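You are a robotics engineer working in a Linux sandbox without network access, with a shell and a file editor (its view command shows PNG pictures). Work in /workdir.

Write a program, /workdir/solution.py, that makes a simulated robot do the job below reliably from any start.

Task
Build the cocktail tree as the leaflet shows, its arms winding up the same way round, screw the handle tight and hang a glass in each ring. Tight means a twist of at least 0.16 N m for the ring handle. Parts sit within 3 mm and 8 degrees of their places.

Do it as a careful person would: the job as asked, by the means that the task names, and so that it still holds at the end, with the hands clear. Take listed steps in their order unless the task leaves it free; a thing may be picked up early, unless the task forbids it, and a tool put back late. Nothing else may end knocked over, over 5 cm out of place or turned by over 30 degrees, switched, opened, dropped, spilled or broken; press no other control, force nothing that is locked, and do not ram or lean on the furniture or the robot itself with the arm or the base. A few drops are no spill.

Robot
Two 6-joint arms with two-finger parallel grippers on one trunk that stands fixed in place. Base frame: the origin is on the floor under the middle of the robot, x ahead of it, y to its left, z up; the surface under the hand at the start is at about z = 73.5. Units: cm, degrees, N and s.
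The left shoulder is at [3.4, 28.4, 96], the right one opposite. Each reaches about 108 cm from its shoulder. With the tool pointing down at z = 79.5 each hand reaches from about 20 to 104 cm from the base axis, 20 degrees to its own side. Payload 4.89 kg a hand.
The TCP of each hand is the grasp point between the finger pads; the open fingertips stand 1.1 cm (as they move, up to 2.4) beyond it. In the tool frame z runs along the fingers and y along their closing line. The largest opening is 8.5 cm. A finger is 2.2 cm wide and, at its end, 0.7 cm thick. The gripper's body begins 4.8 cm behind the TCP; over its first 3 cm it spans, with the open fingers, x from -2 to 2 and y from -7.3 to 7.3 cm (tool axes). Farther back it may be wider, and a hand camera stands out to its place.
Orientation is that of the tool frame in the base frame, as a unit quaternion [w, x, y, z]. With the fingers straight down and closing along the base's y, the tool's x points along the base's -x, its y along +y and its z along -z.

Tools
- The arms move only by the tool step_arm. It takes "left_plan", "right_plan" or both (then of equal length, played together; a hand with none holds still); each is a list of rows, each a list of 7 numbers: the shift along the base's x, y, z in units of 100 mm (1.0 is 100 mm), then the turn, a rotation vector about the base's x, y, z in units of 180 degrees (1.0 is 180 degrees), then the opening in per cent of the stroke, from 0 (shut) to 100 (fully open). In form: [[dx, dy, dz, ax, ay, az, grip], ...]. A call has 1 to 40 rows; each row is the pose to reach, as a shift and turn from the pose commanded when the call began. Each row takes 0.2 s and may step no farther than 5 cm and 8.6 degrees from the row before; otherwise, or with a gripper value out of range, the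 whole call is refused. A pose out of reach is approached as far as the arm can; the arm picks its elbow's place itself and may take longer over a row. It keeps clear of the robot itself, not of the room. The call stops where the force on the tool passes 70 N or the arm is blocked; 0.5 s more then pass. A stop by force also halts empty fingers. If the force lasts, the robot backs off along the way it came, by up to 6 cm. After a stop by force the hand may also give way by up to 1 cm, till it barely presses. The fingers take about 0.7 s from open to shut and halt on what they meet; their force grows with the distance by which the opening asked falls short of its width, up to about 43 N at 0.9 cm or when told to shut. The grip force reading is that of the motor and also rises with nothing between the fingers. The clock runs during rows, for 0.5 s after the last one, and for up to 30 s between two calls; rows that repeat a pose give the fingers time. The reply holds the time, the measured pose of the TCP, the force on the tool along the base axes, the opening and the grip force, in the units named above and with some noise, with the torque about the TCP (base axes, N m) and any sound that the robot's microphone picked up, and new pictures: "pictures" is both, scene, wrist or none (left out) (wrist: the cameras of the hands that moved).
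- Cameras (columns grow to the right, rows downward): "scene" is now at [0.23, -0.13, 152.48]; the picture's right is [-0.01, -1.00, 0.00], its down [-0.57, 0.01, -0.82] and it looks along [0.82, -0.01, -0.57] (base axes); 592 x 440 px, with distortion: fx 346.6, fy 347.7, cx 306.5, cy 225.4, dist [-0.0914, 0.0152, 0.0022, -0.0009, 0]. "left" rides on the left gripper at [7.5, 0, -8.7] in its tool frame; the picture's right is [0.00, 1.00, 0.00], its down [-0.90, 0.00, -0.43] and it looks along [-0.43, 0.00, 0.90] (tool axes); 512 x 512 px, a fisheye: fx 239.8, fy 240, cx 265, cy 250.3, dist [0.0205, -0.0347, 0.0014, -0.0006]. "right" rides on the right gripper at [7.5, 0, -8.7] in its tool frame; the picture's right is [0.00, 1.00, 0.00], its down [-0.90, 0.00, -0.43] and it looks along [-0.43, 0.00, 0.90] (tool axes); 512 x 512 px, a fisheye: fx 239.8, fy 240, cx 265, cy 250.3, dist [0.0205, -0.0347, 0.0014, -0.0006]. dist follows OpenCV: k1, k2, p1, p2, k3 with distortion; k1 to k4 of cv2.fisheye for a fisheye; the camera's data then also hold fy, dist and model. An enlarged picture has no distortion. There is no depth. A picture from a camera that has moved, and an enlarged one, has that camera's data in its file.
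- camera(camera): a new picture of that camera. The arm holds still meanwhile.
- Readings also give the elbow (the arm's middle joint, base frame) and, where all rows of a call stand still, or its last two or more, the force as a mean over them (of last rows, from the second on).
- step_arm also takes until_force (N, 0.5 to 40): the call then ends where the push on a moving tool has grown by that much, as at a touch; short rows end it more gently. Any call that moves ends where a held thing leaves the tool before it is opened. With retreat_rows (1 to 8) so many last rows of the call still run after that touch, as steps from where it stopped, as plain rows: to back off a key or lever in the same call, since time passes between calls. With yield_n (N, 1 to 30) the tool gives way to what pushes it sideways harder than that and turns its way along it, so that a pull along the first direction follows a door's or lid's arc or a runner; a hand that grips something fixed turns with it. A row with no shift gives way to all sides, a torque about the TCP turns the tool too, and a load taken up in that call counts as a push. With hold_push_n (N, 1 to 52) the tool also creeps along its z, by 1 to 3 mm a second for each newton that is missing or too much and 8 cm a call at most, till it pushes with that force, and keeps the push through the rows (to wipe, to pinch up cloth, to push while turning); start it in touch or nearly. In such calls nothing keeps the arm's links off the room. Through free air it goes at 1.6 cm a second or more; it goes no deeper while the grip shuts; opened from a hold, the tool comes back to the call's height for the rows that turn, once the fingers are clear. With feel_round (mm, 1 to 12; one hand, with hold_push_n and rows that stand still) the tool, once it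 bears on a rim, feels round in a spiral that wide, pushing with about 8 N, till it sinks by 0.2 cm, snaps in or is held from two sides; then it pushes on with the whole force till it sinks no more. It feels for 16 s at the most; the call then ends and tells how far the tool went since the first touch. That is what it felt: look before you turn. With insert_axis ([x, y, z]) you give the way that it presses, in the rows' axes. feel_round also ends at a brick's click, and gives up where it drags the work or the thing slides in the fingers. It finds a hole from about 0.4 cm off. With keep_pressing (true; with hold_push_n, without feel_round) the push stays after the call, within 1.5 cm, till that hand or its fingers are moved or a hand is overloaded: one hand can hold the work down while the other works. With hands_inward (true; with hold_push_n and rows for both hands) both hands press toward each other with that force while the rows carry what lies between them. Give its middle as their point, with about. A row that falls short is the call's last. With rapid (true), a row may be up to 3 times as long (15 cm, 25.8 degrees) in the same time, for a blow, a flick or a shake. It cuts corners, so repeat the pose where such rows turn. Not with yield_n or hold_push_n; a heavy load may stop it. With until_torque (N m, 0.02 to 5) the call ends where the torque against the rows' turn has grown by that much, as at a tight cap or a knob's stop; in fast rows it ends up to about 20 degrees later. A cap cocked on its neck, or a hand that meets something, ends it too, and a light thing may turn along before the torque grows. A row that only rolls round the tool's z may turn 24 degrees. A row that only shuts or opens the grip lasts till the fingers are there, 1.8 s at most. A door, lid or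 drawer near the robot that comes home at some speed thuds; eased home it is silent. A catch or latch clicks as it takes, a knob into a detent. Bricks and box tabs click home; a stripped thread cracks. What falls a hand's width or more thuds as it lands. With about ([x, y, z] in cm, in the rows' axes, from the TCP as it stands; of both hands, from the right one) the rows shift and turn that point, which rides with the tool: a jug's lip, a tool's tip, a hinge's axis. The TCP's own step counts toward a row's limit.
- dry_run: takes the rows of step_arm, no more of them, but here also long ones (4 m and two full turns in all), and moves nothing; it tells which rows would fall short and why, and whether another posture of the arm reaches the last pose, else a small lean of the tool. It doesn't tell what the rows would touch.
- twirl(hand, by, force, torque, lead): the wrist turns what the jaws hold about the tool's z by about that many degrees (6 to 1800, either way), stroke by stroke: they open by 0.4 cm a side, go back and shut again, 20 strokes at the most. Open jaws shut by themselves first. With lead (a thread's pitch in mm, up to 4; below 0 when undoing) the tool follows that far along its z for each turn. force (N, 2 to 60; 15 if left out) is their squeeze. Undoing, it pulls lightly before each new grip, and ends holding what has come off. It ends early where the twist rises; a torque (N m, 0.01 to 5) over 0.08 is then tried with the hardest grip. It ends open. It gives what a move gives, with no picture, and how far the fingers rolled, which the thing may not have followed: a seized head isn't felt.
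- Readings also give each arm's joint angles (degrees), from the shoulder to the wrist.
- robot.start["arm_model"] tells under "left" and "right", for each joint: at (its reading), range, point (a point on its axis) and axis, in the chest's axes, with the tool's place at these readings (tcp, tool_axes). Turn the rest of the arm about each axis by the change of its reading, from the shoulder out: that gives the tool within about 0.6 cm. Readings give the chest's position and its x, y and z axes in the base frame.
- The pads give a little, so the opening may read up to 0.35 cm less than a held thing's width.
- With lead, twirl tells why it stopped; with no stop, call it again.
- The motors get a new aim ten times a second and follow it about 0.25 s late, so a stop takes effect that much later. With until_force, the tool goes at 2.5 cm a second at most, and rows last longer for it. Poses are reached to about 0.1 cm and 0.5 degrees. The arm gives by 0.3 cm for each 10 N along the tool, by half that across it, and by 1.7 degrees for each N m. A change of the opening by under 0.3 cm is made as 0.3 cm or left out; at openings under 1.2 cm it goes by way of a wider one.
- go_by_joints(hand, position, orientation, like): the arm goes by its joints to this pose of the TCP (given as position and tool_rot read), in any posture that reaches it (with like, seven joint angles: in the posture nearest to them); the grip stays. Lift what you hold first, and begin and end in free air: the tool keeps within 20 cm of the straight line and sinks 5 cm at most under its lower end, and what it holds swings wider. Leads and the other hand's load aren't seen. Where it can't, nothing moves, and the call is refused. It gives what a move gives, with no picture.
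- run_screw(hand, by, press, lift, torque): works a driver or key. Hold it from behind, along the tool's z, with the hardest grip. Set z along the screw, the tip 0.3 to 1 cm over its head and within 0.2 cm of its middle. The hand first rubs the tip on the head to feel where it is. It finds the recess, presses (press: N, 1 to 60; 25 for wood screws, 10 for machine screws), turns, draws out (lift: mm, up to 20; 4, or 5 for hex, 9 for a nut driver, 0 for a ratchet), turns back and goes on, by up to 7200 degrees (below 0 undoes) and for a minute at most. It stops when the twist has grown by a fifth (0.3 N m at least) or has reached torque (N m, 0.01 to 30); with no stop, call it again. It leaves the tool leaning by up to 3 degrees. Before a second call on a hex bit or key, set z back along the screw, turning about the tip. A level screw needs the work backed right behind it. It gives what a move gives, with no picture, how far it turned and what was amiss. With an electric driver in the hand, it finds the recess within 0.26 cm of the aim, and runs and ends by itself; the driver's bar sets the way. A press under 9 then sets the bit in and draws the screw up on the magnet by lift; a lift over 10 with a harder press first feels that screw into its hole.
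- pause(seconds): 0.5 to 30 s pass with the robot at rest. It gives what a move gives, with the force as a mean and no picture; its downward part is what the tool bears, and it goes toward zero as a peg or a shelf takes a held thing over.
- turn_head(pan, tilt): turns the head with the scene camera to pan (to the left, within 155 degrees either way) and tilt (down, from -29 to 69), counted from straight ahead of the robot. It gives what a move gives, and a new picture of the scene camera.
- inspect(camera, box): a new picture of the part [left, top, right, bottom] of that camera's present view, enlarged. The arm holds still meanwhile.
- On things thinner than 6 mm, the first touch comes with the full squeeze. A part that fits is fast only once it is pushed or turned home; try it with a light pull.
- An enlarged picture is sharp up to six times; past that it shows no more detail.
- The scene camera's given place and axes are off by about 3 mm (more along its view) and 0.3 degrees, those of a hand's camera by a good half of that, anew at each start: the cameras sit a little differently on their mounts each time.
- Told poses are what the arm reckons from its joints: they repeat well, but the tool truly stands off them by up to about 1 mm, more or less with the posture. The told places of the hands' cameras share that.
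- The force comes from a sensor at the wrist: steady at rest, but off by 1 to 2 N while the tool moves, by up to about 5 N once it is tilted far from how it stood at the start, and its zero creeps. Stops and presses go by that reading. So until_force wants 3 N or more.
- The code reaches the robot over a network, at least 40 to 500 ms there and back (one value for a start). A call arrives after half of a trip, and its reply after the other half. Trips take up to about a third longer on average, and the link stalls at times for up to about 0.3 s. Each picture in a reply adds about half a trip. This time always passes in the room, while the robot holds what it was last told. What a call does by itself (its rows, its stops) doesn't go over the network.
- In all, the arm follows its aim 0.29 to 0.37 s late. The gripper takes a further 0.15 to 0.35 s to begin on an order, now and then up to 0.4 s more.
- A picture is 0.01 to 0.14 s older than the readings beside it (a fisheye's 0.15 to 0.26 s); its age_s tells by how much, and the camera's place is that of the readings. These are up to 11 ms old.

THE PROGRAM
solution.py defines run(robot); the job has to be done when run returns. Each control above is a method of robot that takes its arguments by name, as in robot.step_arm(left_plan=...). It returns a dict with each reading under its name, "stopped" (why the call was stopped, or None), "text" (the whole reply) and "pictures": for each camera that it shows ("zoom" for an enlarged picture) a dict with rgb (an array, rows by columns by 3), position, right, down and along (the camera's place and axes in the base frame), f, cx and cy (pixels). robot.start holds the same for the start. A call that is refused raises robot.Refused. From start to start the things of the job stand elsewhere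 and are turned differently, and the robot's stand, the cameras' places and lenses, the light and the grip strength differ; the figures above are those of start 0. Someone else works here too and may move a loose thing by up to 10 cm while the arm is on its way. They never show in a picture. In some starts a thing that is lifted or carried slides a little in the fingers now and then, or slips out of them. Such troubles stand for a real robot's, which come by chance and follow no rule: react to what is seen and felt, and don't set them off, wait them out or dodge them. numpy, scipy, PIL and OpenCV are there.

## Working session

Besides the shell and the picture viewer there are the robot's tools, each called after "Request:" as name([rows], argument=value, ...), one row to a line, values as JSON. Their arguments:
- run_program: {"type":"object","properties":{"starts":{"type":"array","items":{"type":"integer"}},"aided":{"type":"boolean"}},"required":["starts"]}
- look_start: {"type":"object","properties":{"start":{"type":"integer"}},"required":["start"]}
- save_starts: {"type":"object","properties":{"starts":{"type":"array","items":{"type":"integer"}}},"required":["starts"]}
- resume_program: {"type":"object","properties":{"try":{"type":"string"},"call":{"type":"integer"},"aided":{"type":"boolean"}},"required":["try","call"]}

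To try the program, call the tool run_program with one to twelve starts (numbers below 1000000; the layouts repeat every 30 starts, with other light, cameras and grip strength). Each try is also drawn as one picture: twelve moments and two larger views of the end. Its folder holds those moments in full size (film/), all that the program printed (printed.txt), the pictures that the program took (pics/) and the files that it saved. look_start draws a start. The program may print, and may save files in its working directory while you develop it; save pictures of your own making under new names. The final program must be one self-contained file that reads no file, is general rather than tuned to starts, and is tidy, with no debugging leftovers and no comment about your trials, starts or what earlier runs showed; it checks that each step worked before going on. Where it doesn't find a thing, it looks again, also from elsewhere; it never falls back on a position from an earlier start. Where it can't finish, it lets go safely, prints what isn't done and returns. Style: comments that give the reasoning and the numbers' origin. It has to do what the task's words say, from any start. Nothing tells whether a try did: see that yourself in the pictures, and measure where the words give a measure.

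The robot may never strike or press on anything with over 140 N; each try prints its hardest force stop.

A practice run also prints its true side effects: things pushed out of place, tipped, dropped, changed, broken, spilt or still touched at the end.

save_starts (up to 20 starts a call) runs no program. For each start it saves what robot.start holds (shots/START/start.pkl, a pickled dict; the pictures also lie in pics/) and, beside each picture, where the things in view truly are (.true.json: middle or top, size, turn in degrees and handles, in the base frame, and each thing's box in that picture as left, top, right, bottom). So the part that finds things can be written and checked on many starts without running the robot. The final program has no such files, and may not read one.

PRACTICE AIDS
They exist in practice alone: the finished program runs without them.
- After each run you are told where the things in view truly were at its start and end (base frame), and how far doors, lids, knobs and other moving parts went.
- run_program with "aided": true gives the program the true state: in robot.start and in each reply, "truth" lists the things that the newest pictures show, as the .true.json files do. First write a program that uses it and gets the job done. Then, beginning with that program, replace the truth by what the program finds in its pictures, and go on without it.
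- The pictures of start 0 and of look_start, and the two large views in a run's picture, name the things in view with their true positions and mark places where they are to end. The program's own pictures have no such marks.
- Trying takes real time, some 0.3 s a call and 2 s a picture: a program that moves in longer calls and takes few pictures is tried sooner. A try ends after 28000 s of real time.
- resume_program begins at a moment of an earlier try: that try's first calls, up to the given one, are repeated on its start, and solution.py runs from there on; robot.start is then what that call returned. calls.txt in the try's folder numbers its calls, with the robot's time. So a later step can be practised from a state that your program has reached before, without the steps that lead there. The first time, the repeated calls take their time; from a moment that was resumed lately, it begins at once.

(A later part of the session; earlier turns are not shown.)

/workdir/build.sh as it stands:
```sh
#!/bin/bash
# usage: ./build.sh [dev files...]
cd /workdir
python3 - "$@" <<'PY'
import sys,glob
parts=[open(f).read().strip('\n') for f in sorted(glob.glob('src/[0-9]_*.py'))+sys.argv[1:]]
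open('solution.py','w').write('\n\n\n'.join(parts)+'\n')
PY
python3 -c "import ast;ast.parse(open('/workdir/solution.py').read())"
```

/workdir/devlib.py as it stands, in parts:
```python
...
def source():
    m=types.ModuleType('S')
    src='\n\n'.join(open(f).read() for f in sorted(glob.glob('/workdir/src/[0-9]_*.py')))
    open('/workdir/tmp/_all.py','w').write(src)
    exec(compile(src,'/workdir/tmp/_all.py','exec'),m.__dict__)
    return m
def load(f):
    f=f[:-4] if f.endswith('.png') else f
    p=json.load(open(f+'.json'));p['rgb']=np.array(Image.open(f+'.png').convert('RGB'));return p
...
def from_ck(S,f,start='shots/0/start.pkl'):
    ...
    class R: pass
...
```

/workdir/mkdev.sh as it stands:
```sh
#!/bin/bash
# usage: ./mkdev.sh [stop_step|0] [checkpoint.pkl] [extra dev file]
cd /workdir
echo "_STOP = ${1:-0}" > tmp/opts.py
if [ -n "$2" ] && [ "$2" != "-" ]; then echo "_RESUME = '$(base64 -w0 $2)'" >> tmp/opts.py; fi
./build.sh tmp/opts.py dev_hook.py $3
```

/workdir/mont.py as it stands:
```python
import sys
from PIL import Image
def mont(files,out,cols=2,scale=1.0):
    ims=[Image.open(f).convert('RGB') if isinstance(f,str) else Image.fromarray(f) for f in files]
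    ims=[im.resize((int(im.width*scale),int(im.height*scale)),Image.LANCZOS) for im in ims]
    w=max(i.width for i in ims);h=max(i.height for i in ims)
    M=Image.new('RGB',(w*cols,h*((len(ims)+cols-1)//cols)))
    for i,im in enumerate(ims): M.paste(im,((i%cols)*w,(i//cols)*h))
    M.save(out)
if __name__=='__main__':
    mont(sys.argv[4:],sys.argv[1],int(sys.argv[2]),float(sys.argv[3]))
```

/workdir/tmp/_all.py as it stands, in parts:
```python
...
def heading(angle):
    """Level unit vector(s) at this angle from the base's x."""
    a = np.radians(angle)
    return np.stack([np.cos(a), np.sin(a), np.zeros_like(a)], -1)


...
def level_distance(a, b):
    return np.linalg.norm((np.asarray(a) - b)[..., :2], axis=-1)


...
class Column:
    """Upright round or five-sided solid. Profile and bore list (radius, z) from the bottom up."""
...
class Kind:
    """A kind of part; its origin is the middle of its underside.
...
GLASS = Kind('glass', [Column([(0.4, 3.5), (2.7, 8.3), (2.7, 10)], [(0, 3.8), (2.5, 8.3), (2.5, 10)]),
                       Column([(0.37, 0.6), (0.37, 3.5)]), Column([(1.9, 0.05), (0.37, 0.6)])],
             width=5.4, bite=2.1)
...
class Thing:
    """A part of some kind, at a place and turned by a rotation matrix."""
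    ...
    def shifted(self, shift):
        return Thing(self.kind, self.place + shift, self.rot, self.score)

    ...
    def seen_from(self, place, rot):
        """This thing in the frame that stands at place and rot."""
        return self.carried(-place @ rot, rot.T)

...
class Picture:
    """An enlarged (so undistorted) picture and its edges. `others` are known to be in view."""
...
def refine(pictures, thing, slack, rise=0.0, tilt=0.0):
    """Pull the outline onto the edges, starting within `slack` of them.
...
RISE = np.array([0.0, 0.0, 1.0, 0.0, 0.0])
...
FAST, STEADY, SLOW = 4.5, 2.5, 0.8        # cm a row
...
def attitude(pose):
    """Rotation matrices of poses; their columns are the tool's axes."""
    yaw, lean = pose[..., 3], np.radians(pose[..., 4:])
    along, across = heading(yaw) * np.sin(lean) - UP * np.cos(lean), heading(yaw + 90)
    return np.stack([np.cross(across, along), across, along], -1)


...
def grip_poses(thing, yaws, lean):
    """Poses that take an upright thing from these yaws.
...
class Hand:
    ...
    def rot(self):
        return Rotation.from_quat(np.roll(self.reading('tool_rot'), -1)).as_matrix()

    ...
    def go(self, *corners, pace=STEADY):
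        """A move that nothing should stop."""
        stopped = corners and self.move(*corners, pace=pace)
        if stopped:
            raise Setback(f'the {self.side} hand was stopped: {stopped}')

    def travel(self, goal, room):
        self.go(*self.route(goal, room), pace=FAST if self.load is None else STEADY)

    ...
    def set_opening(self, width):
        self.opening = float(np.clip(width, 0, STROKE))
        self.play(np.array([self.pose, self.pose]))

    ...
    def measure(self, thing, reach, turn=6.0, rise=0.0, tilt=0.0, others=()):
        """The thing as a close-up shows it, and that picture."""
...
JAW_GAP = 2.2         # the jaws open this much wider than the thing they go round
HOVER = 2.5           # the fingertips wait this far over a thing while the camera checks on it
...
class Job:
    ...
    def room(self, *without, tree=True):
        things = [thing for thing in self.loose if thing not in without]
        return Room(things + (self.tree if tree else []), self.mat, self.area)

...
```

```bash
cd /workdir && sed -n 1,110p runs/020_start0/printed.txt | sed -e 's/  */ /g' | cut -c1-190
```

```text
STEP 16 start_handle [call 249, clock 0, real 113]
 c252 STOCK 3.1s han(69.6,43.8|0.66) gla(91.2,-18.0|0.57) gla(81.7,-18.6|0.57) gla(72.6,-23.2|0.56) gla(91.3,-28.2|0.56) gla(81.7,-28.8|0.54)
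 c253 l [69.6 43.81 85.76 91.59 0. ] n16 e[ 0.01 -0.08 -0.01] F[ 0.4 -0.6 -0.2] T[ 0.05 0.03 -0.03] w4.85/0 
 c254 SEE ring handle [69.88 43.5 74.49] yaw 90.1 tilt 0.0 score 0.81 moved [ 0.28 -0.3 0. ] -1.5 truth-err 
 c255 l [69.88 43.5 83.76 90.08 0. ] n1 e[-0.03 0.03 0.01] F[0.1 0. 0.3] T[-0.01 -0.01 0. ] w4.85/0 
 c256 l [69.88 43.5 77.41 90.08 0. ] n8 {'until_force': 4.0} e[-0.02 -0.08 -0. ] F[ 0.2 -0.4 0.3] T[0.02 0. 0. ] w4.85/0 
 c257 l [69.88 43.5 77.41 90.08 0. ] n2 e[-0.04 0.01 -0.01] F[ 0.3 -0.3 0.2] T[ 0.02 -0.01 0.01] w2.59/43 
 c258 l [69.88 43.5 85.76 90.08 0. ] n4 e[-0.02 0.03 -0.06] F[ 0.7 0. -1.4] T[-0.02 0.07 -0.03] w2.59/42 
 c259 l [ 81.14 12.1 104. 147.12 -0. ] n20 e[-0.01 -0.1 0.05] F[ 0.1 -0.6 -0.9] T[ 0.06 -0.01 0.01] w2.59/43 
 c260 SEE ring handle [ 81.3 12.02 101.04] yaw 147.5 tilt 0.2 score 0.77 moved [ 0.17 0.04 -0.1 ] 0.5 truth-err 
 c261 SEE post [83.63 10.57 74.49] yaw -162.3 tilt 0.0 score 0.72 moved [ 0.05 0.05 -0. ] 0.0 truth-err 
 c262 l [ 83.47 10.54 104.12 147.12 0. ] n4 e[-0.03 -0.03 -0.04] F[ 0.4 -0.7 -0.9] T[0.08 0.04 0. ] w2.59/42 
 c263 l [ 83.47 10.54 101.97 147.12 0. ] n3 {'until_force': 5} e[ 0.02 -0.07 1.57] F[-0.4 -0.2 0.1] T[-0.01 -0.07 -0.03] w2.59/43 stopped in row 3 (left hand): FORCE; on the row's line, as f
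 c264 l [ 83.49 10.47 103.34 147.37 0.06] n1 e[ 0.03 0.04 -0.06] F[ 0.2 -0.1 -0.9] T[-0.01 -0.01 0.01] w2.59/43 
 c265 SCREW -135 -> [ 83.66 10.56 103.27 12.05 0.01] F[-1.8 -3. -0.2] T[-0.09 0.09 0. ] 
 c266 SCREW -135 -> [ 83.67 10.43 103.28 -122.77 0.21] F[-2.7 -0.6 -1.3] T[ 0.05 0.12 -0.01] 
 c267 l [ 83.67 10.43 103.63 -122.77 0.21] n1 e[-0.02 0. 0.04] F[ 0.3 -0.2 -1.3] T[0.01 0.03 0. ] w2.59/43 
 c269 l [ 83.47 10.54 104.12 147.12 0. ] n42 e[-0.04 0.03 -0.06] F[ 0.4 -0.3 -0.7] T[0.02 0.04 0. ] w2.59/43 
 c270 l [ 81.03 12.11 104.12 147.12 0. ] n5 e[-0.03 0.09 -0.01] F[ 0.3 -0.7 -0.7] T[0.08 0.02 0.02] w2.59/43 
 c271 SEE ring handle [ 81.15 12.18 101.13] yaw 147.7 tilt 0.5 score 0.82 moved [-0.01 -0.04 0.05] 0.0 truth-err 
 c272 SEE post [83.69 10.56 74.49] yaw -162.3 tilt 0.0 score 0.65 moved [ 0.06 -0.01 -0. ] 0.0 truth-err 
 c273 l [ 83.58 10.58 104.1 147.12 0. ] n4 e[-0.06 -0.01 -0.07] F[ 0. 0. -0.9] T[-0.02 -0.04 0. ] w2.59/43 
 c274 l [ 83.58 10.58 101.95 147.12 0. ] n3 {'until_force': 5} e[-0.05 -0.08 1. ] F[ 0.2 -1.2 1.2] T[-0.06 0.01 0.01] w2.59/43 stopped in row 3 (left hand): FORCE; on the row's line, as far 
 c275 l [ 83.53 10.5 102.75 147.12 -0.28] n1 e[0. 0. 0.2] F[ 0.9 -3.3 2.1] T[-0.21 0.09 0.03] w2.59/43 
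 c276 SCREW -135 -> [ 83.73 10.58 102.92 12.4 -0.25] F[-2.2 -2.7 1.3] T[-0.07 0.05 0.03] 
 c277 SCREW -135 -> [ 83.65 10.46 102.88 -122.51 0.04] F[-3.2 1. 0.9] T[0.01 0.01 0.02] 
 c278 l [ 83.65 10.46 103.23 -122.51 0.04] n1 e[-0.01 0.08 -0.34] F[-2.1 0.8 -5.7] T[ 0.12 0.17 -0.03] w2.59/42 
 c279 l [ 83.65 10.46 103.23 -122.51 0.04] n2 e[ 0.04 -0.1 0.23] F[ 0.6 -0.5 0.1] T[ 0.05 0.07 -0.01] w6.79/0 
STEP 17 tighten_handle [call 279, clock 638, real 325]
 c281 l [ 83.69 10.56 102.8 57.49 0. ] n26 e[ 0.01 -0.01 0.02] F[ 0. -0.2 -0.2] T[ 0.01 -0.04 -0.01] w6.79/0 
 c282 l [ 83.69 10.56 102.8 57.49 0. ] n2 e[-0.07 0.02 0.04] F[-2.6 1. 0.6] T[ 0.06 0.05 -0.01] w2.59/43 
 c283 SCREW -180 -> [ 83.63 10.6 102.78 -122.36 0. ] F[-2.6 0.3 0.6] T[0.04 0. 0.04] 
 c284 l [ 83.63 10.6 102.78 -122.36 0. ] n2 e[ 0.12 -0.09 0.01] F[ 0.3 -0.5 -0.1] T[0.06 0.03 0. ] w6.84/0 
 c286 l [ 83.69 10.56 102.74 57.64 0. ] n26 e[-0.02 -0.01 0.01] F[ 0.7 -0.1 -0.3] T[ 0. 0.09 -0.01] w6.84/0 
 c287 l [ 83.69 10.56 102.74 57.64 0. ] n2 e[-0.05 0.04 -0.04] F[-1.9 0.9 -0.5] T[ 0.07 0.08 -0.02] w2.59/43 
 c288 SCREW -180 -> [ 83.68 10.67 102.64 -122.51 -0.11] F[-1.8 1.2 0. ] T[ 0.01 -0.07 0. ] 
 c289 l [ 83.68 10.67 102.64 -122.51 -0.11] n2 e[-0.01 -0.06 0.12] F[ 0.6 -0.1 -0.1] T[ 0. 0.05 -0.01] w6.84/0 
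 c291 l [ 83.69 10.56 102.68 57.49 0. ] n26 e[-0. 0.02 -0.08] F[ 0.2 -0.2 0. ] T[0.01 0. 0.01] w6.84/0 
 c292 l [ 83.69 10.56 102.68 57.49 0. ] n2 e[-0.05 0.05 -0.03] F[-1.9 1. 0.2] T[0.02 0.05 0.02] w2.59/42 
 c293 SCREW -180 -> [ 83.73 10.66 102.61 -122.2 -0.01] F[-0.9 2.5 0.1] T[ 0. -0.01 0.03] 
 c294 l [ 83.73 10.66 102.61 -122.2 -0.01] n2 e[ 0.01 -0.09 0.08] F[ 0.8 -0.5 0. ] T[0.04 0.1 0. ] w6.84/0 
 c296 l [ 83.69 10.56 102.64 57.8 0. ] n26 e[-0.04 -0.03 -0.04] F[ 0.5 -0.5 0.4] T[0.05 0.04 0.02] w6.84/0 
 c297 l [ 83.69 10.56 102.64 57.8 0. ] n2 e[-0.07 -0.01 -0.04] F[-1.2 0.5 -0.1] T[0.11 0.07 0.02] w2.59/43 
 c298 SCREW -180 -> [ 83.71 10.69 102.54 -122.1 -0.26] F[1.3 2.7 0.3] T[ 0.08 -0.06 0.04] 
 c299 l [ 83.71 10.69 102.54 -122.1 -0.26] n2 e[-0.08 -0.1 0.12] F[ 0.8 -0.8 0.5] T[0.11 0.09 0.01] w6.77/0 
 c301 l [ 83.69 10.56 102.58 57.9 0. ] n26 e[ 0.02 -0. -0.02] F[ 0.6 -0.5 0.2] T[0.05 0.04 0. ] w6.77/0 
 c302 l [ 83.69 10.56 102.58 57.9 0. ] n2 e[-0.02 0.03 -0.02] F[-1. 1.1 0.7] T[ 0.04 0.17 -0.02] w2.59/43 
 c303 SCREW -180 -> [ 83.74 10.73 102.49 -122.1 -0.31] F[2.4 2. 0.4] T[0.02 0.14 0.04] 
 c304 l [ 83.74 10.73 102.49 -122.1 -0.31] n2 e[-0.01 -0.12 0.14] F[ 0.9 -0.7 0.5] T[0.08 0.1 0.02] w6.77/0 
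 c306 l [ 83.69 10.56 102.51 57.9 0. ] n26 e[-0.01 -0.03 -0.02] F[ 0.7 -0.5 0.5] T[ 0.05 0.06 -0.01] w6.77/0 
 c307 l [ 83.69 10.56 102.51 57.9 0. ] n2 e[-0.03 -0.02 -0.03] F[-0.4 0.3 0.4] T[0.07 0.08 0.02] w2.59/43 
 c308 SCREW -180 -> [ 83.76 10.63 102.46 -122.1 -0.4 ] F[2.2 2.9 0.6] T[0.08 0.04 0.03] 
 c309 l [ 83.76 10.63 102.46 -122.1 -0.4 ] n2 e[-0.06 -0.13 0.04] F[ 0.9 -0.7 0.1] T[ 0.09 0.09 -0.02] w6.84/0 
 c311 l [ 83.69 10.56 102.49 57.9 0. ] n26 e[-0.03 -0. 0. ] F[ 0.9 -0.2 0.3] T[0.01 0.09 0. ] w6.84/0 
 c312 l [ 83.69 10.56 102.49 57.9 0. ] n2 e[ 0.01 -0.05 0.01] F[ 3.7 -1.4 0.5] T[0.02 0.13 0. ] w2.59/43 
 c313 SCREW -180 -> [ 83.81 10.63 102.44 -122. -0.21] F[ 4.3 1.1 -0.1] T[0.13 0.13 0.04] 
 c314 l [ 83.81 10.63 102.44 -122. -0.21] n2 e[-0.12 0.01 0.03] F[ 0.6 -0.6 0.3] T[0.08 0.05 0.01] w6.79/0 
 c316 l [ 83.69 10.56 102.43 58. 0. ] n26 e[0.01 0.01 0.03] F[ 0.9 -0.2 0.1] T[ 0.02 0.11 -0.01] w6.79/0 
 c317 l [ 83.69 10.56 102.43 58. 0. ] n2 e[ 0.07 -0.06 0.05] F[ 3.7 -1.8 -0.1] T[0.05 0.13 0.02] w2.59/43 
 c318 SCREW -180 -> [ 83.79 10.54 102.44 -121.85 -0.26] F[4.1 1.4 0. ] T[ 0.05 -0.17 0.04] 
 c319 l [ 83.79 10.54 102.44 -121.85 -0.26] n2 e[-0.1 -0.06 0.02] F[ 1.3 -0.4 0.3] T[ 0.01 0.15 -0.02] w6.84/0 
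 c321 l [ 83.69 10.56 102.39 58.15 0. ] n26 e[ 0.01 -0. -0.04] F[ 1.1 -0.4 0.1] T[ 0.03 0.11 -0.02] w6.84/0 
 c322 l [ 83.69 10.56 102.39 58.15 0. ] n2 e[ 0.07 -0.05 -0.04] F[ 3.9 -1.8 0.5] T[0. 0.08 0.01] w2.59/42 
 c323 SCREW -180 -> [ 83.72 10.63 102.31 -121.85 -0.1 ] F[ 4.3 -0.5 0.3] T[0.03 0.15 0.11] 
 c324 l [ 83.72 10.63 102.31 -121.85 -0.1 ] n2 e[-0.02 -0.01 0.08] F[ 1. -0.4 0.9] T[ 0.06 0.12 -0.01] w6.79/0 
 c326 l [ 83.69 10.56 102.35 58.15 0. ] n26 e[ 0.04 -0.04 -0.03] F[ 1.1 -0.1 0.3] T[0. 0.12 0. ] w6.79/0 
 c327 l [ 83.69 10.56 102.35 58.15 0. ] n2 e[ 0.06 -0.06 -0.03] F[ 3.6 -2.6 0.2] T[0.04 0.05 0. ] w2.59/43 
 c328 SCREW -180 -> [ 83.64 10.54 102.31 16.55 -0.23] F[-2.5 0.9 0.7] T[ 0.01 0.07 -0.18] stopped in row 10 (left hand): the torque grew by the amount asked; th
 c329 l [ 83.64 10.54 102.31 16.55 -0.23] n2 e[ 0.09 -0.06 0.02] F[0.9 0. 0.9] T[0.01 0.09 0.02] w6.84/0 
 c330 l [ 83.69 10.56 102.34 16.55 0. ] n1 e[ 0.04 0.03 -0.02] F[ 0.6 -0.3 0.7] T[ 0.03 0.03 -0.01] w6.84/0 
 c331 l [ 83.69 10.56 102.34 16.55 0. ] n2 e[-0.03 -0. 0.02] F[ 0.9 -0.4 0.6] T[ 0.09 0.13 -0.02] w2.57/42 
 c332 SCREW -40 -> [ 83.68 10.51 102.36 7.8 0.11] F[0.6 0. 0.6] T[ 0. 0.03 -0.01] stopped in row 6 (left hand): the torque grew by the amount asked; the
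 c333 l [ 83.68 10.51 102.36 7.8 0.11] n2 e[ 0. 0. -0.01] F[ 0.7 -0.2 0.3] T[ 0.02 0.06 -0.01] w6.77/0 
 c334 l [ 48. 56. 104. -0. 0.] n17 e[-0.03 0. -0.03] F[ 0.2 -0.5 0.1] T[ 0.06 -0.02 0.01] w6.77/0 
STEP 18 hang_glass ring arm [call 334, clock 824, real 919]
 c335 STOCK 0.5s gla(91.3,-18.1|0.56) gla(81.7,-18.6|0.56) gla(72.6,-23.1|0.56) gla(91.4,-28.2|0.55) gla(81.7,-28.8|0.55)
 c336 r [ 91.36 -28.17 89.21 -48. 15. ] n23 e[-0.03 0.07 0.02] F[-0.2 0.1 0.7] T[ 0.02 -0.02 0. ] w7.68/0 
 c337 SEE glass [ 90.84 -27.93 74.49] yaw -0.0 tilt 0.0 score 0.75 moved [-0.56 0.29 -0. ] -0.0 truth-err 
 c338 r [ 90.8 -27.88 87.21 -48. 15. ] n1 e[-0.03 -0.05 -0. ] F[ 0.6 -1. 0.2] T[0.15 0.1 0.02] w7.68/0 
 c339 r [ 90.8 -27.88 84.61 -48. 15. ] n4 {'until_force': 4.0} e[ 0.06 -0.02 -0.01] F[ 0.9 -0.3 0.1] T[ 0.04 0.14 -0.01] w7.68/0 
 c340 r [ 90.8 -27.88 84.61 -48. 15. ] n2 e[ 0.06 -0.02 -0. ] F[ 1. -0.1 0.4] T[ 0.03 0.16 -0.03] w5.28/17 
 c341 r [ 90.8 -27.88 89.21 -48. 15. ] n2 e[-0.01 0.06 0.01] F[ 0.8 -0.2 -0.9] T[ 0.04 0.11 -0.04] w5.28/16 
 c342 r [75.59 7.99 96.76 12. 15.07] n26 e[-0.01 -0.01 -0.07] F[ 1. -1.2 -1.2] T[0.18 0.12 0.02] w5.28/17 
 c343 SEE glass [75.88 8.02 86.64] yaw 59.7 tilt 0.9 score 0.72 moved [0.26 0.02 0.07] 0.0 truth-err 
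 c344 SEE ring [75.29 8.91 84.64] yaw -162.3 tilt 0.0 score 0.20 moved [-0.3 0.92 0. ] 0.0 truth-err 
setback: the ring is not where it was
 c345 r [ 90.66 -27.79 89.15 -48. 15.07] n28 e[0.02 0.01 0.03] F[ 0.1 -0.5 0.8] T[0.12 0.06 0. ] w5.28/17 
 c346 r [ 90.66 -27.79 84.05 -48. 15.07] n7 {'until_force': 4.0} e[ 0.01 -0.02 0.53] F[ 1.5 -1.3 1.4] T[ 0.17 0.18 -0.01] w5.28/16 stopped in row 7 (right hand): FORCE; on the row's line, as
 c347 r [ 90.67 -27.81 84.58 -48.09 15.14] n2 e[0. 0.01 0. ] F[ 0.7 -0.4 0.7] T[0.1 0.12 0. ] w7.61/0 
 c348 r [ 89.64 -26.64 90.98 -48.09 15.14] n3 e[ 0.01 0.03 -0.07] F[ 1. -0.9 -0.3] T[ 0.12 0.12 -0.03] w7.61/0 
 c349 r [ 48. -56. 104. 0. 0.] n16 e[-0.07 0.03 -0.01] F[ 0.6 -0.2 -0.5] T[0.04 0.12 0. ] w7.61/0 
 c350 STOCK 1.3s gla(81.7,-18.6|0.57) gla(72.6,-23.1|0.56) gla(91.3,-18.1|0.56) gla(91.2,-28.1|0.56) gla(81.8,-28.8|0.55)
 c351 r [ 91.16 -28. 89.21 -48. 15. ] n17 e[-0.04 0. 0.04] F[ 0.3 -0.4 0.7] T[0.07 0.07 0.01] w7.61/0 
 c352 SEE glass [ 90.66 -27.77 74.49] yaw -0.0 tilt 0.0 score 0.77 moved [-0.54 0.28 -0. ] -0.0 truth-err 
 c353 r [ 90.62 -27.73 87.21 -48. 15. ] n1 e[-0.02 0.04 0.07] F[ 1. -0.1 1. ] T[ 0.05 0.15 -0.02] w7.61/0 
 c354 r [ 90.62 -27.73 84.61 -48. 15. ] n4 {'until_force': 4.0} e[-0.04 0.06 0.05] F[ 0. -0.6 1.3] T[0.14 0.04 0.02] w7.61/0 
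 c355 r [ 90.62 -27.73 84.61 -48. 15. ] n2 e[-0.01 -0.05 0.04] F[ 0.8 -0.2 0.9] T[0.12 0.09 0.01] w5.23/18 
 c356 r [ 90.62 -27.73 89.21 -48. 15. ] n2 e[ 0.05 0.05 -0.01] F[ 1.3 -0.4 0. ] T[ 0.09 0.19 -0.04] w5.23/16 
 c357 r [75.56 7.98 96.8 12. 15. ] n26 e[-0.03 -0. 0.02] F[ 1. -1.2 0.2] T[0.17 0.13 0.03] w5.23/17 
 c358 SEE glass [75.94 8.08 86.73] yaw 59.9 tilt 0.7 score 0.51 moved [0.34 0.08 0.07] -0.0 truth-err 
 c359 SEE ring [75.28 8.91 84.64] yaw -162.3 tilt 0.0 score 0.18 moved [-0.31 0.92 -0. ] -0.0 truth-err 
setback: the ring is not where it was
 c360 r [ 90.42 -27.5 89.18 -48. 15. ] n24 e[0.02 0.01 0.03] F[-0.2 0. -0.1] T[ 0.02 -0.01 -0.01] w5.23/17 
 c361 r [ 90.42 -27.5 84.08 -48. 15. ] n7 {'until_force': 4.0} e[ 0.07 -0. 0.56] F[ 0.3 -0.2 1.7] T[ 0.05 0.08 -0.02] w5.23/17 stopped in row 7 (right hand): FORCE; on the row's line, as far
 c362 r [ 90.49 -27.5 84.64 -47.75 15.08] n2 e[0. 0. 0.] F[0.4 0. 0.9] T[ 0.03 0.08 -0.01] w7.56/0 
 c363 r [ 89.42 -26.33 91.03 -47.75 15.08] n3 e[-0.07 -0.01 -0.06] F[ 1.2 -1. 0.5] T[ 0.15 0.2 -0.03] w7.56/0 
 c364 r [ 48. -56. 104. 0. 0.] n16 e[-0.06 0. -0.01] F[ 1. -0.6 -0.1] T[ 0.09 0.15 -0.01] w7.56/0 
 c365 STOCK 1.0s gla(81.7,-18.6|0.57) gla(91.1,-27.9|0.57) gla(91.3,-18.1|0.56) gla(72.6,-23.2|0.56) gla(81.8,-28.8|0.54)
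 c366 r [ 91.03 -27.81 89.21 -48. 15. ] n17 e[-0.04 -0.03 0.03] F[ 0.5 -0.2 0.9] T[ 0.05 0.09 -0.01] w7.61/0 
 c367 SEE glass [ 90.57 -27.57 74.49] yaw -0.0 tilt 0.0 score 0.79 moved [-0.51 0.28 -0. ] -0.0 truth-err 
```

View /workdir/start0/pics/000_scene.png

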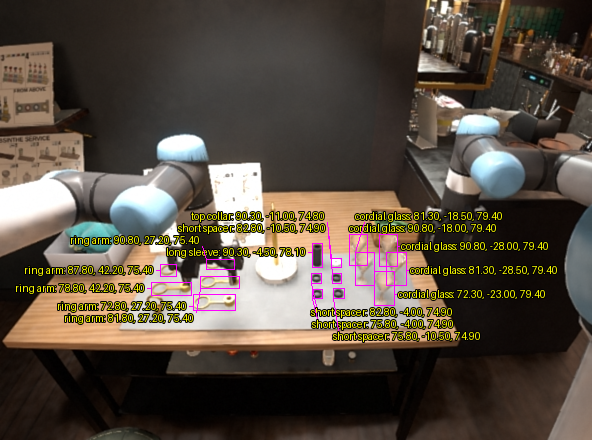

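```bash
cd /workdir && ls runs/020_start0 | head -50; ls runs/020_start0/pics | head -80; python3 mont.py tmp/m.png 2 1.5 runs/020_start0/ov_337.jpg runs/020_start0/ov_343.jpg
```

```text
calls.txt
ck_279.pkl
ck_334.pkl
film
film.png
ov_254.jpg
ov_260.jpg
ov_261.jpg
ov_271.jpg
ov_272.jpg
ov_337.jpg
ov_343.jpg
ov_344.jpg
ov_352.jpg
ov_358.jpg
ov_359.jpg
ov_367.jpg
ov_373.jpg
ov_374.jpg
ov_382.jpg
ov_388.jpg
ov_389.jpg
pics
printed.txt
solution.py
294_zoom.json
294_zoom.png
295_zoom.json
295_zoom.png
296_zoom.json
296_zoom.png
299_zoom.json
299_zoom.png
305_zoom.json
305_zoom.png
306_zoom.json
306_zoom.png
317_zoom.json
317_zoom.png
318_zoom.json
318_zoom.png
386_zoom.json
386_zoom.png
389_zoom.json
389_zoom.png
395_zoom.json
395_zoom.png
396_zoom.json
396_zoom.png
402_zoom.json
402_zoom.png
404_zoom.json
404_zoom.png
411_zoom.json
411_zoom.png
412_zoom.json
412_zoom.png
418_zoom.json
418_zoom.png
420_zoom.json
420_zoom.png
426_zoom.json
426_zoom.png
427_zoom.json
427_zoom.png
434_zoom.json
434_zoom.png
436_zoom.json
436_zoom.png
442_zoom.json
442_zoom.png
443_zoom.json
443_zoom.png
```

View /workdir/tmp/m.png

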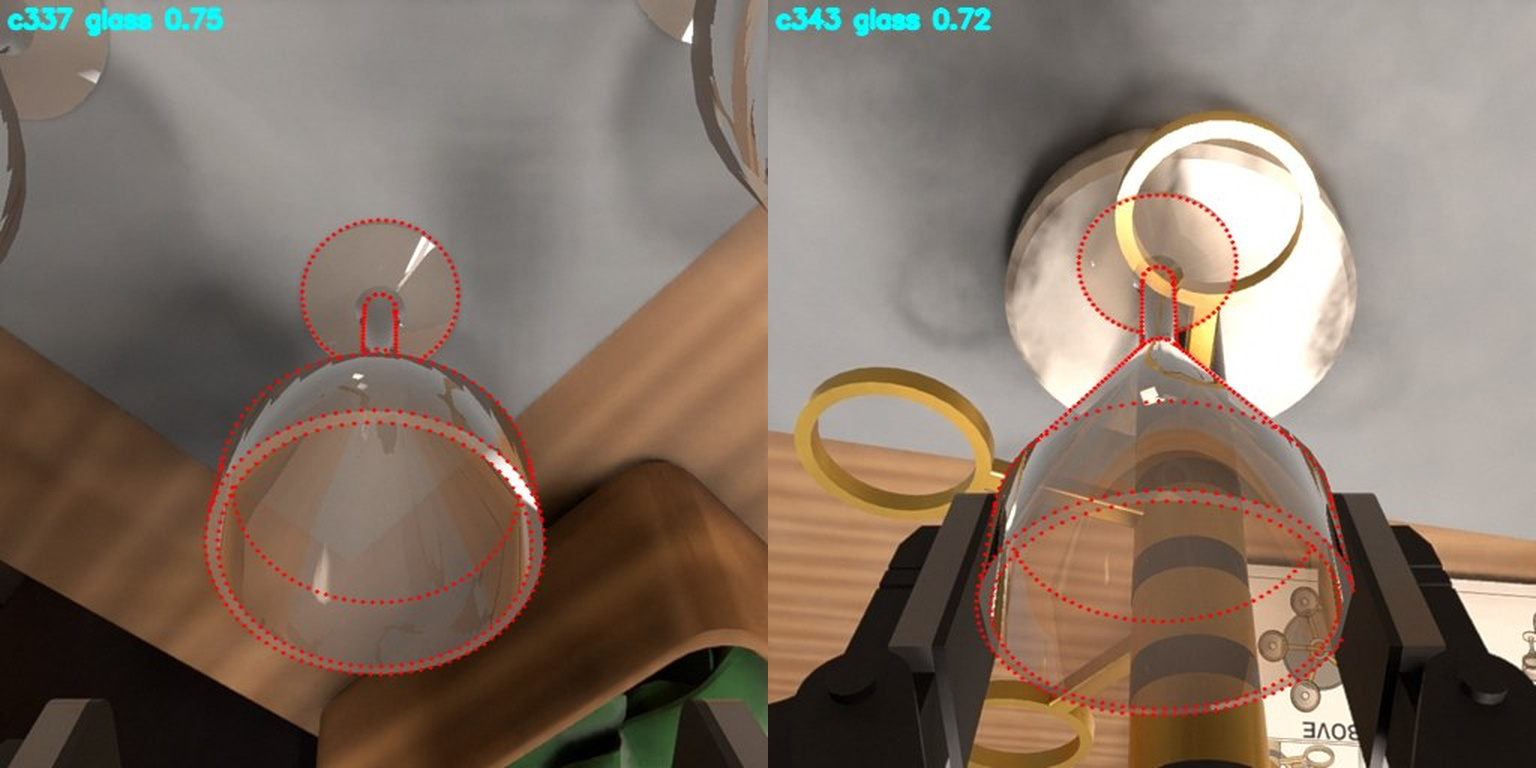

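```bash
cd /workdir && python3 - <<'E'
import cv2,numpy as np
ims=[]
for n in (389,395,411):
    im=cv2.imread(f'runs/020_start0/pics/{n}_zoom.png')[100:500,110:410]
    ims.append(cv2.resize(im,None,fx=2,fy=2,interpolation=cv2.INTER_CUBIC))
cv2.imwrite('tmp/m.png',np.hstack(ims))
E
```

```text
(no output)
```

View /workdir/tmp/m.png

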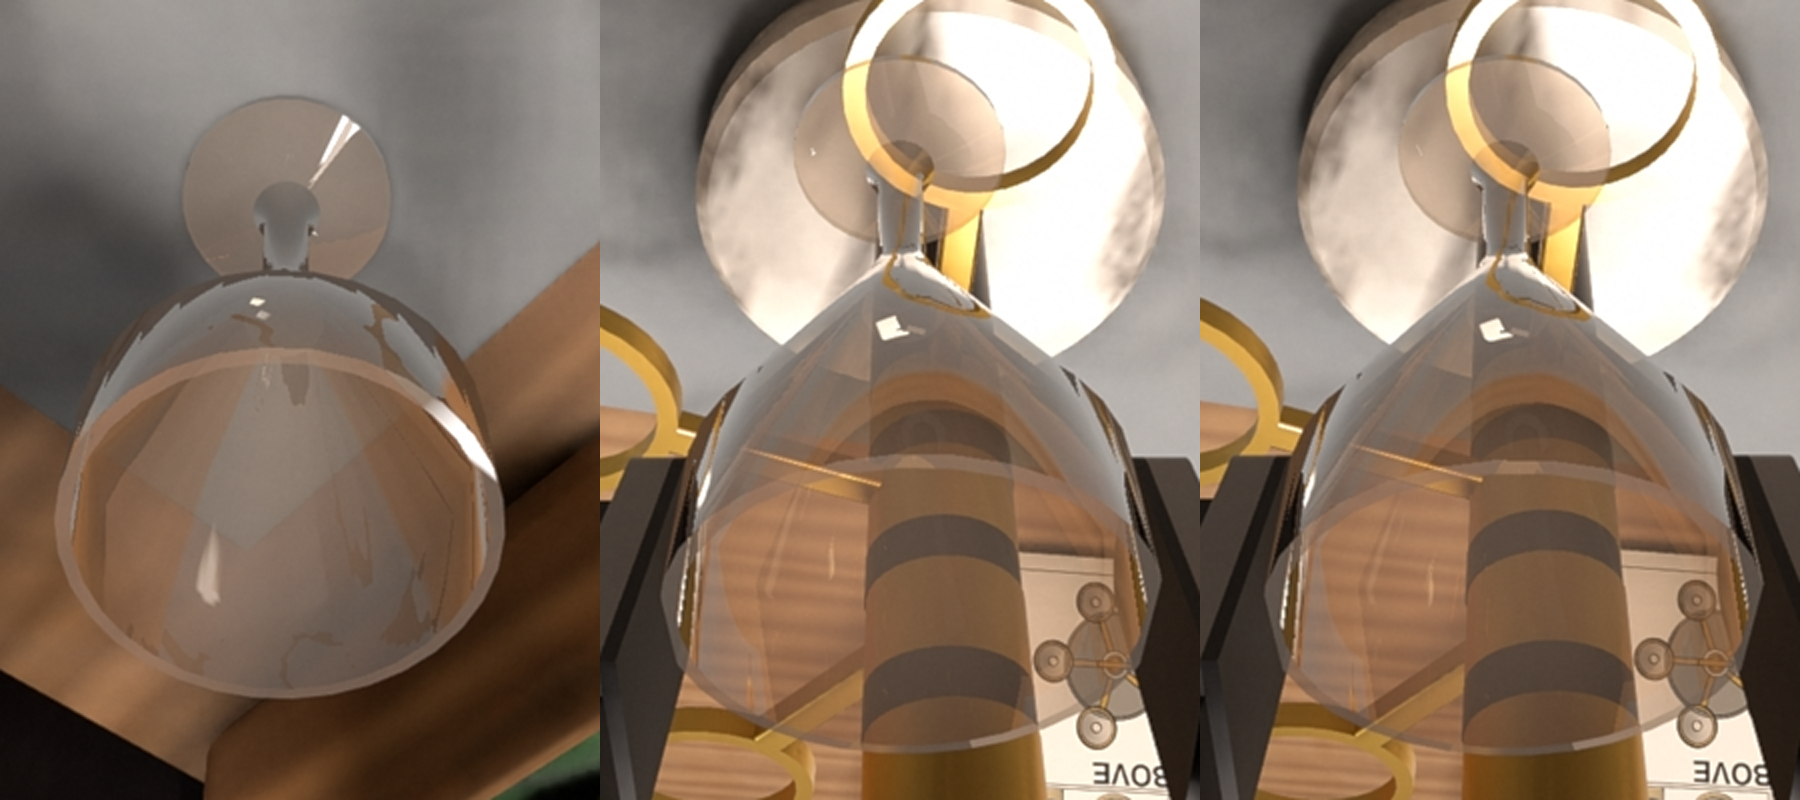

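```bash
cd /workdir && cat > tmp/t5.py <<'E'
import sys; sys.path.insert(0,'/workdir')
from devlib import *
S=source(); np.set_printoptions(precision=2,suppress=True)
J=from_ck(S,'runs/020_start0/ck_334.pkl'); H=J.hands[1]
print(H.mount_error,H.camera_place)
FOOT=S.Kind('foot',[S.Column([(1.9,0.0),(1.9,0.02)])])
RIM=S.Kind('rim',[S.Column([(2.7,9.98),(2.7,10)],[(2.5,9.98),(2.5,10)])])
def pic(n):
    s=load(f'runs/020_start0/pics/{n}_zoom.png')
    return s
for n,pose,guess in ((389,[91.36,-28.17,89.21,-48,15],[90.84,-27.93,74.49]),(395,[75.59,7.99,96.76,12,15.07],[75.88,8.02,86.64]),
   (404,[91.16,-28.,89.21,-48,15],[90.66,-27.77,74.49]),(411,[75.56,7.98,96.8,12,15],[75.94,8.08,86.73])):
    pose=np.array(pose,float); R=S.attitude(pose)
    P=S.Picture(pic(n),R@H.mount_error)
    print(n,'eye',P.eye, 'tcp from eye',P.eye-R@(H.camera_place+H.mount_error))
    for K in (FOOT,RIM,S.GLASS):
        for rise in (0,1.0):
            t=S.refine([P],S.Thing(K,guess),0.15,rise)
            d=t.place-guess
            print('  ',K.name,rise,t.place,'along %.2f across %.2f z %.2f'%(d@S.heading(pose[3]),d@S.heading(pose[3]+90),d[2]),'%.2f'%t.score)
E
python3 tmp/t5.py
```

```text
[ 0.07 -0.06 -0.11] [ 7.51  0.1  -8.73]
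389 eye [ 84.86 -20.93  95.69] tcp from eye [ 91.26 -28.1   89.11]
   foot 0 [ 90.83 -27.96  74.49] along 0.02 across -0.03 z 0.00 0.69
   foot 1.0 [ 90.75 -27.87  74.87] along -0.11 across -0.03 z 0.38 0.82
   rim 0 [ 90.85 -27.93  74.49] along 0.00 across 0.00 z -0.00 0.95
   rim 1.0 [ 90.85 -27.94  74.47] along 0.02 across 0.00 z -0.02 0.96
   glass 0 [ 90.84 -27.93  74.49] along -0.00 across 0.00 z -0.00 0.75
   glass 1.0 [ 90.85 -27.94  74.46] along 0.02 across 0.00 z -0.03 0.76
395 eye [ 66.18   6.03 103.27] tcp from eye [75.59  7.99 96.7 ]
   foot 0 [75.9   8.01 86.64] along 0.02 across -0.01 z 0.00 0.72
   foot 1.0 [75.76  7.98 86.89] along -0.13 across -0.02 z 0.25 0.80
   rim 0 [75.85  8.05 86.64] along -0.02 across 0.04 z -0.00 0.52
   rim 1.0 [75.93  8.08 86.59] along 0.06 across 0.05 z -0.05 0.59
   glass 0 [75.86  8.02 86.64] along -0.02 across 0.01 z -0.00 0.54
   glass 1.0 [75.86  8.02 86.65] along -0.02 across 0.00 z 0.01 0.54
404 eye [ 84.65 -20.8   95.74] tcp from eye [ 91.05 -27.97  89.16]
   foot 0 [ 90.67 -27.81  74.49] along 0.04 across -0.02 z 0.00 0.71
   foot 1.0 [ 90.57 -27.72  74.87] along -0.09 across -0.03 z 0.38 0.90
   rim 0 [ 90.66 -27.77  74.49] along 0.01 across 0.00 z -0.00 0.96
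   rim 1.0 [ 90.7  -27.81  74.43] along 0.05 across 0.00 z -0.06 0.94
   glass 0 [ 90.66 -27.77  74.49] along 0.00 across -0.00 z -0.00 0.77
   glass 1.0 [ 90.69 -27.8   74.42] along 0.05 across 0.00 z -0.07 0.76
411 eye [ 66.15   6.03 103.37] tcp from eye [75.56  7.99 96.79]
   foot 0 [75.95  8.07 86.73] along 0.00 across -0.02 z 0.00 0.75
   foot 1.0 [75.82  8.04 86.95] along -0.13 across -0.01 z 0.22 0.77
   rim 0 [75.95  8.08 86.73] along 0.01 across -0.01 z 0.00 0.48
   rim 1.0 [75.95  8.08 86.73] along 0.01 across -0.01 z -0.00 0.47
   glass 0 [75.94  8.06 86.73] along -0.00 across -0.02 z 0.00 0.55
   glass 1.0 [75.91  8.06 86.77] along -0.03 across -0.02 z 0.04 0.56
```

```bash
cd /workdir && cat > tmp/x_glass.py <<'E'
def _build(self):
    hand=self.hands[1]
    thing=min([t for t in self.loose if t.kind is GLASS],key=lambda t:level_distance(t.place,[90.8,-28,0]))
    for yaw,lean in ((-48,15),(0,30)):
        hover=(GLASS.bite+HOVER)*RISE
        hand.opening=GLASS.width+JAW_GAP
        hand.travel(grip_poses(thing,yaw,lean)+hover,self.room())
        def see(tag,t):
            s,_=hand.measure(t,1.0,rise=0.3)
            print('   ',tag,'in tool',s.seen_from(hand.place,hand.rot).place, 'lean %.2f'%np.degrees(np.arccos(-hand.rot[2,2])))
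            return s
        seen=see('hover',thing)
        hand.reply=self.robot.pause(seconds=1)
        seen=see('hover2',seen)
        pose=grip_poses(seen,yaw,lean)
        hand.go(pose+2.6*RISE,pose,pace=SLOW)
        seen=see('open',seen)
        hand.set_opening(GLASS.width-0.9)
        seen=see('shut',seen)
        hand.go(pose+hover)
        seen=see('lifted',seen.shifted(hover[:3]))
        hand.go(pose,pace=SLOW)
        seen=see('down',seen.shifted(-hover[:3]))
        hand.set_opening(GLASS.width+JAW_GAP)
        thing=see('released',seen)
        hand.go(pose+hover)
        self.loose=[t for t in self.loose if level_distance(t.place,thing.place)>2]+[thing]
Job.build=_build
E
./mkdev.sh 0 runs/014_start0/ck_249.pkl tmp/x_glass.py
```

```text
(no output)
```

Request:
resume_program(try="014_start0", call=249, aided=true)

```text
start 0: the program ran to its end; ended at 602 s after 30 calls; force stops 0; side effects: none; picture: runs/021_start0/film.png
truly, at the start (base frame, cm): long sleeve middle [90.3, -4.5, 78.1], turned -90.0 degrees; ring arm middle [90.8, 27.2, 75.4], turned 90.0 degrees; cordial glass middle [90.8, -18.0, 79.4], turned -90.0 degrees; short spacer middle [82.8, -4.0, 74.9], turned -90.0 degrees; ring arm middle [81.8, 27.2, 75.4], turned 90.0 degrees; cordial glass middle [90.8, -28.0, 79.4], turned -90.0 degrees; short spacer middle [75.8, -4.0, 74.9], turned -90.0 degrees; ring arm middle [72.8, 27.2, 75.4], turned 90.0 degrees; cordial glass middle [81.3, -18.5, 79.4], turned -90.0 degrees; short spacer middle [75.8, -10.5, 74.9], turned -90.0 degrees; ring arm middle [87.8, 42.2, 75.4], turned 90.0 degrees; cordial glass middle [81.3, -28.5, 79.4], turned -90.0 degrees; short spacer middle [82.8, -10.5, 74.9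], turned -90.0 degrees; ring arm middle [78.8, 42.2, 75.4], turned 90.0 degrees; cordial glass middle [72.3, -23.0, 79.4], turned -90.0 degrees; top collar middle [90.3, -11.0, 74.8], turned -90.0 degrees
truly, at the end (base frame, cm): long sleeve middle [83.6, 10.4, 80.8], turned -80.0 degrees; ring arm middle [80.8, 14.3, 97.5], turned 125.0 degrees; cordial glass middle [90.8, -18.0, 79.4], turned -90.0 degrees; short spacer middle [83.6, 10.4, 93.0], turned -79.0 degrees; ring arm middle [86.4, 14.2, 94.5], turned 53.0 degrees; cordial glass middle [90.8, -27.9, 79.4], turned -89.0 degrees; short spacer middle [83.6, 10.5, 87.0], turned -81.0 degrees; ring arm middle [79.1, 9.0, 85.5], turned -162.0 degrees; cordial glass middle [81.3, -18.5, 79.4], turned -90.0 degrees; short spacer middle [83.6, 10.4, 90.0], turned -76.0 degrees; ring arm middle [88.1, 8.9, 91.5], turned -19.0 degrees; cordial glass middle [81.3, -28.5, 79.4], turned -90.0 degrees; short spacer middle [83.5, 10.5, 96.0], turned -80.0 degrees; ring arm middle [83.6, 5.8, 88.5], turned -90.0 degrees; cordial glass middle [72.3, -23.0, 79.4], turned -90.0 degrees; top collar middle [83.5, 10.5, 99.0], turned 19.0 degrees
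n 15.08
  c262 r [ 90.79 -27.88  84.67 -48.    15.  ] n2  e[ 0.02 -0.01 -0.03] F[0.8 0.4 0.7] T[-0.04  0.13  0.  ] w7.61/0 
  c263 SEE glass [ 90.8  -27.91  74.54] yaw -0.0 tilt 0.0 score 0.73 moved [-0.08 -0.08 -0.03] -0.0 truth-err [0.03 0.09 0.17]
    released in tool [ 2.6  -0.02  9.75] lean 14.98
  c264 r [ 90.79 -27.88  89.27 -48.    15.  ] n2  e[ 0.   -0.02 -0.04] F[ 1.1  0.1 -0.5] T[-0.03  0.16 -0.05] w7.61/0 
  c265 r [ 90.61 -27.91  89.33   0.    30.  ] n8  e[-0.07  0.03  0.06] F[ 0.4  0.2 -0.5] T[-0.05 -0.01 -0.04] w7.61/0 
  c266 SEE glass [ 90.78 -27.98  74.55] yaw -0.0 tilt 0.0 score 0.71 moved [-0.01 -0.07  0.01] -0.0 truth-err [0.01 0.02 0.17]
    hover in tool [ 7.21 -0.06 12.97] lean 30.02
  c268 SEE glass [ 90.79 -27.95  74.54] yaw -0.0 tilt 0.0 score 0.71 moved [ 0.01  0.03 -0.01] -0.0 truth-err [0.02 0.05 0.17]
    hover2 in tool [ 7.2  -0.04 12.97] lean 30.02
  c269 r [ 90.6  -27.95  84.73   0.    30.  ] n9  e[ 0.01  0.03 -0.03] F[ 1.  -0.7  0.9] T[0.06 0.18 0.05] w7.61/0 
  c270 SEE glass [ 90.82 -27.94  74.51] yaw -0.0 tilt 0.0 score 0.70 moved [ 0.03  0.01 -0.03] -0.0 truth-err [0.05 0.06 0.13]
    open in tool [ 4.92 -0.    8.93] lean 30.02
  c271 r [ 90.6  -27.95  84.73   0.    30.  ] n2  e[ 0.01  0.02 -0.  ] F[ 1.2 -0.5  1.3] T[0.03 0.2  0.02] w5.40/34 
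  c272 SEE glass [ 90.82 -27.84  74.53] yaw -0.0 tilt 0.0 score 0.67 moved [-0.01  0.1   0.03] -0.0 truth-err [0.05 0.06 0.16]
    shut in tool [4.92 0.11 8.93] lean 30.02
  c273 r [ 90.6  -27.95  89.33   0.    30.  ] n2  e[ 0.01  0.02 -0.01] F[ 0.5 -0.5 -1.3] T[ 0.03 -0.02  0.02] w5.40/34 
  c274 SEE glass [ 90.88 -27.85  79.1 ] yaw -0.0 tilt 0.0 score 0.70 moved [ 0.06 -0.   -0.03] -0.0 truth-err [0.11 0.05 0.13]
    lifted in tool [4.86 0.1  8.99] lean 29.91
  c275 r [ 90.6  -27.95  84.73   0.    30.  ] n6  e[ 0.03  0.02 -0.  ] F[ 0.5  0.1 -1. ] T[-0.03  0.   -0.02] w5.40/34 
  c276 SEE glass [ 90.96 -27.84  74.5 ] yaw -0.0 tilt 0.0 score 0.63 moved [ 0.08  0.   -0.01] -0.0 truth-err [0.19 0.06 0.12]
    down in tool [4.84 0.11 9.03] lean 30.02
  c277 r [ 90.6  -27.95  84.73   0.    30.  ] n2  e[0.03 0.01 0.01] F[ 0.7  0.1 -0.4] T[-0.03  0.03 -0.02] w7.61/0 
  c278 SEE glass [ 90.82 -27.87  74.51] yaw -0.0 tilt 0.0 score 0.71 moved [-0.14 -0.03  0.02] -0.0 truth-err [0.05 0.03 0.14]
    released in tool [4.95 0.09 8.95] lean 30.02
  c279 r [ 90.6  -27.95  89.33   0.    30.  ] n2  e[-0.04  0.02 -0.01] F[ 0.9 -0.5 -0.7] T[0.06 0.05 0.04] w7.61/0 
END calls 279 clock 602 real 66
```

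```bash
cd /workdir && head -24 runs/021_start0/printed.txt | sed -e 's/  */ /g' | cut -c1-170; cat runs/021_start0/calls.txt | tail -5; ls runs/021_start0/pics
```

```text
 c250 r [ 91.3 -28.12 89.21 -48. 15. ] n22 e[0.01 0.02 0.06] F[0.1 0.3 1. ] T[-0.01 0.05 -0.02] w7.68/0 
 c251 SEE glass [ 90.85 -27.88 74.48] yaw -0.0 tilt 0.0 score 0.78 moved [-0.49 0.29 -0.01] -0.0 truth-err [0.08 0.12 0.1 ]
 hover in tool [ 4.27 -0.2 14.17] lean 14.98
 c253 SEE glass [ 90.83 -27.93 74.54] yaw -0.0 tilt 0.0 score 0.75 moved [-0.02 -0.05 0.06] -0.0 truth-err [0.06 0.07 0.17]
 hover2 in tool [ 4.2 -0.21 14.04] lean 14.98
 c254 r [ 90.79 -27.88 84.67 -48. 15. ] n9 e[ 0.07 0.01 -0.04] F[ 0.6 -0.5 0.5] T[ 0.11 0.1 -0.02] w7.68/0 
 c255 SEE glass [ 90.87 -27.93 74.51] yaw -0.0 tilt 0.0 score 0.73 moved [ 0.04 0. -0.03] -0.0 truth-err [0.1 0.07 0.14]
 open in tool [ 2.57 -0.03 9.79] lean 14.98
 c256 r [ 90.79 -27.88 84.67 -48. 15. ] n2 e[-0.04 0. 0. ] F[ 1.1 -0.3 0.7] T[ 0.07 0.18 -0.04] w5.28/26 
 c257 SEE glass [ 90.84 -27.86 74.55] yaw -0.0 tilt 0.0 score 0.58 moved [-0.03 0.06 0.04] -0.0 truth-err [0.07 0.04 0.18]
 shut in tool [2.58 0.05 9.78] lean 15.03
 c258 r [ 90.79 -27.88 89.27 -48. 15. ] n2 e[ 0.01 -0.04 -0.04] F[ 0.3 -0.3 -0.4] T[0.04 0.06 0. ] w5.28/26 
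 c259 SEE glass [ 90.92 -27.94 79.16] yaw -0.0 tilt 0.0 score 0.53 moved [ 0.08 -0.07 0. ] -0.0 truth-err [0.15 0.06 0.18]
 lifted in tool [2.51 0.08 9.76] lean 14.98
 c260 r [ 90.79 -27.88 84.67 -48. 15. ] n6 e[ 0.02 -0.02 -0.03] F[0.7 0.2 1.5] T[-0.04 0.11 -0.02] w5.28/26 
 c261 SEE glass [ 90.88 -27.83 74.57] yaw -0.0 tilt 0.0 score 0.63 moved [-0.04 0.1 0.01] -0.0 truth-err [0.11 0.07 0.19]
 down in tool [2.62 0.09 9.72] lean 15.08
 c262 r [ 90.79 -27.88 84.67 -48. 15. ] n2 e[ 0.02 -0.01 -0.03] F[0.8 0.4 0.7] T[-0.04 0.13 0. ] w7.61/0 
 c263 SEE glass [ 90.8 -27.91 74.54] yaw -0.0 tilt 0.0 score 0.73 moved [-0.08 -0.08 -0.03] -0.0 truth-err [0.03 0.09 0.17]
 released in tool [ 2.6 -0.02 9.75] lean 14.98
 c264 r [ 90.79 -27.88 89.27 -48. 15. ] n2 e[ 0. -0.02 -0.04] F[ 1.1 0.1 -0.5] T[-0.03 0.16 -0.05] w7.61/0 
 c265 r [ 90.61 -27.91 89.33 0. 30. ] n8 e[-0.07 0.03 0.06] F[ 0.4 0.2 -0.5] T[-0.05 -0.01 -0.04] w7.61/0 
 c266 SEE glass [ 90.78 -27.98 74.55] yaw -0.0 tilt 0.0 score 0.71 moved [-0.01 -0.07 0.01] -0.0 truth-err [0.01 0.02 0.17]
 hover in tool [ 7.21 -0.06 12.97] lean 30.02
275 598.7 s step_arm
276 598.8 s inspect
277 600.5 s step_arm
278 600.6 s inspect
279 601.9 s step_arm
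296_zoom.json
296_zoom.png
298_zoom.json
298_zoom.png
300_zoom.json
300_zoom.png
302_zoom.json
302_zoom.png
304_zoom.json
304_zoom.png
306_zoom.json
306_zoom.png
308_zoom.json
308_zoom.png
311_zoom.json
311_zoom.png
313_zoom.json
313_zoom.png
316_zoom.json
316_zoom.png
318_zoom.json
318_zoom.png
320_zoom.json
320_zoom.png
322_zoom.json
322_zoom.png
324_zoom.json
324_zoom.png
```

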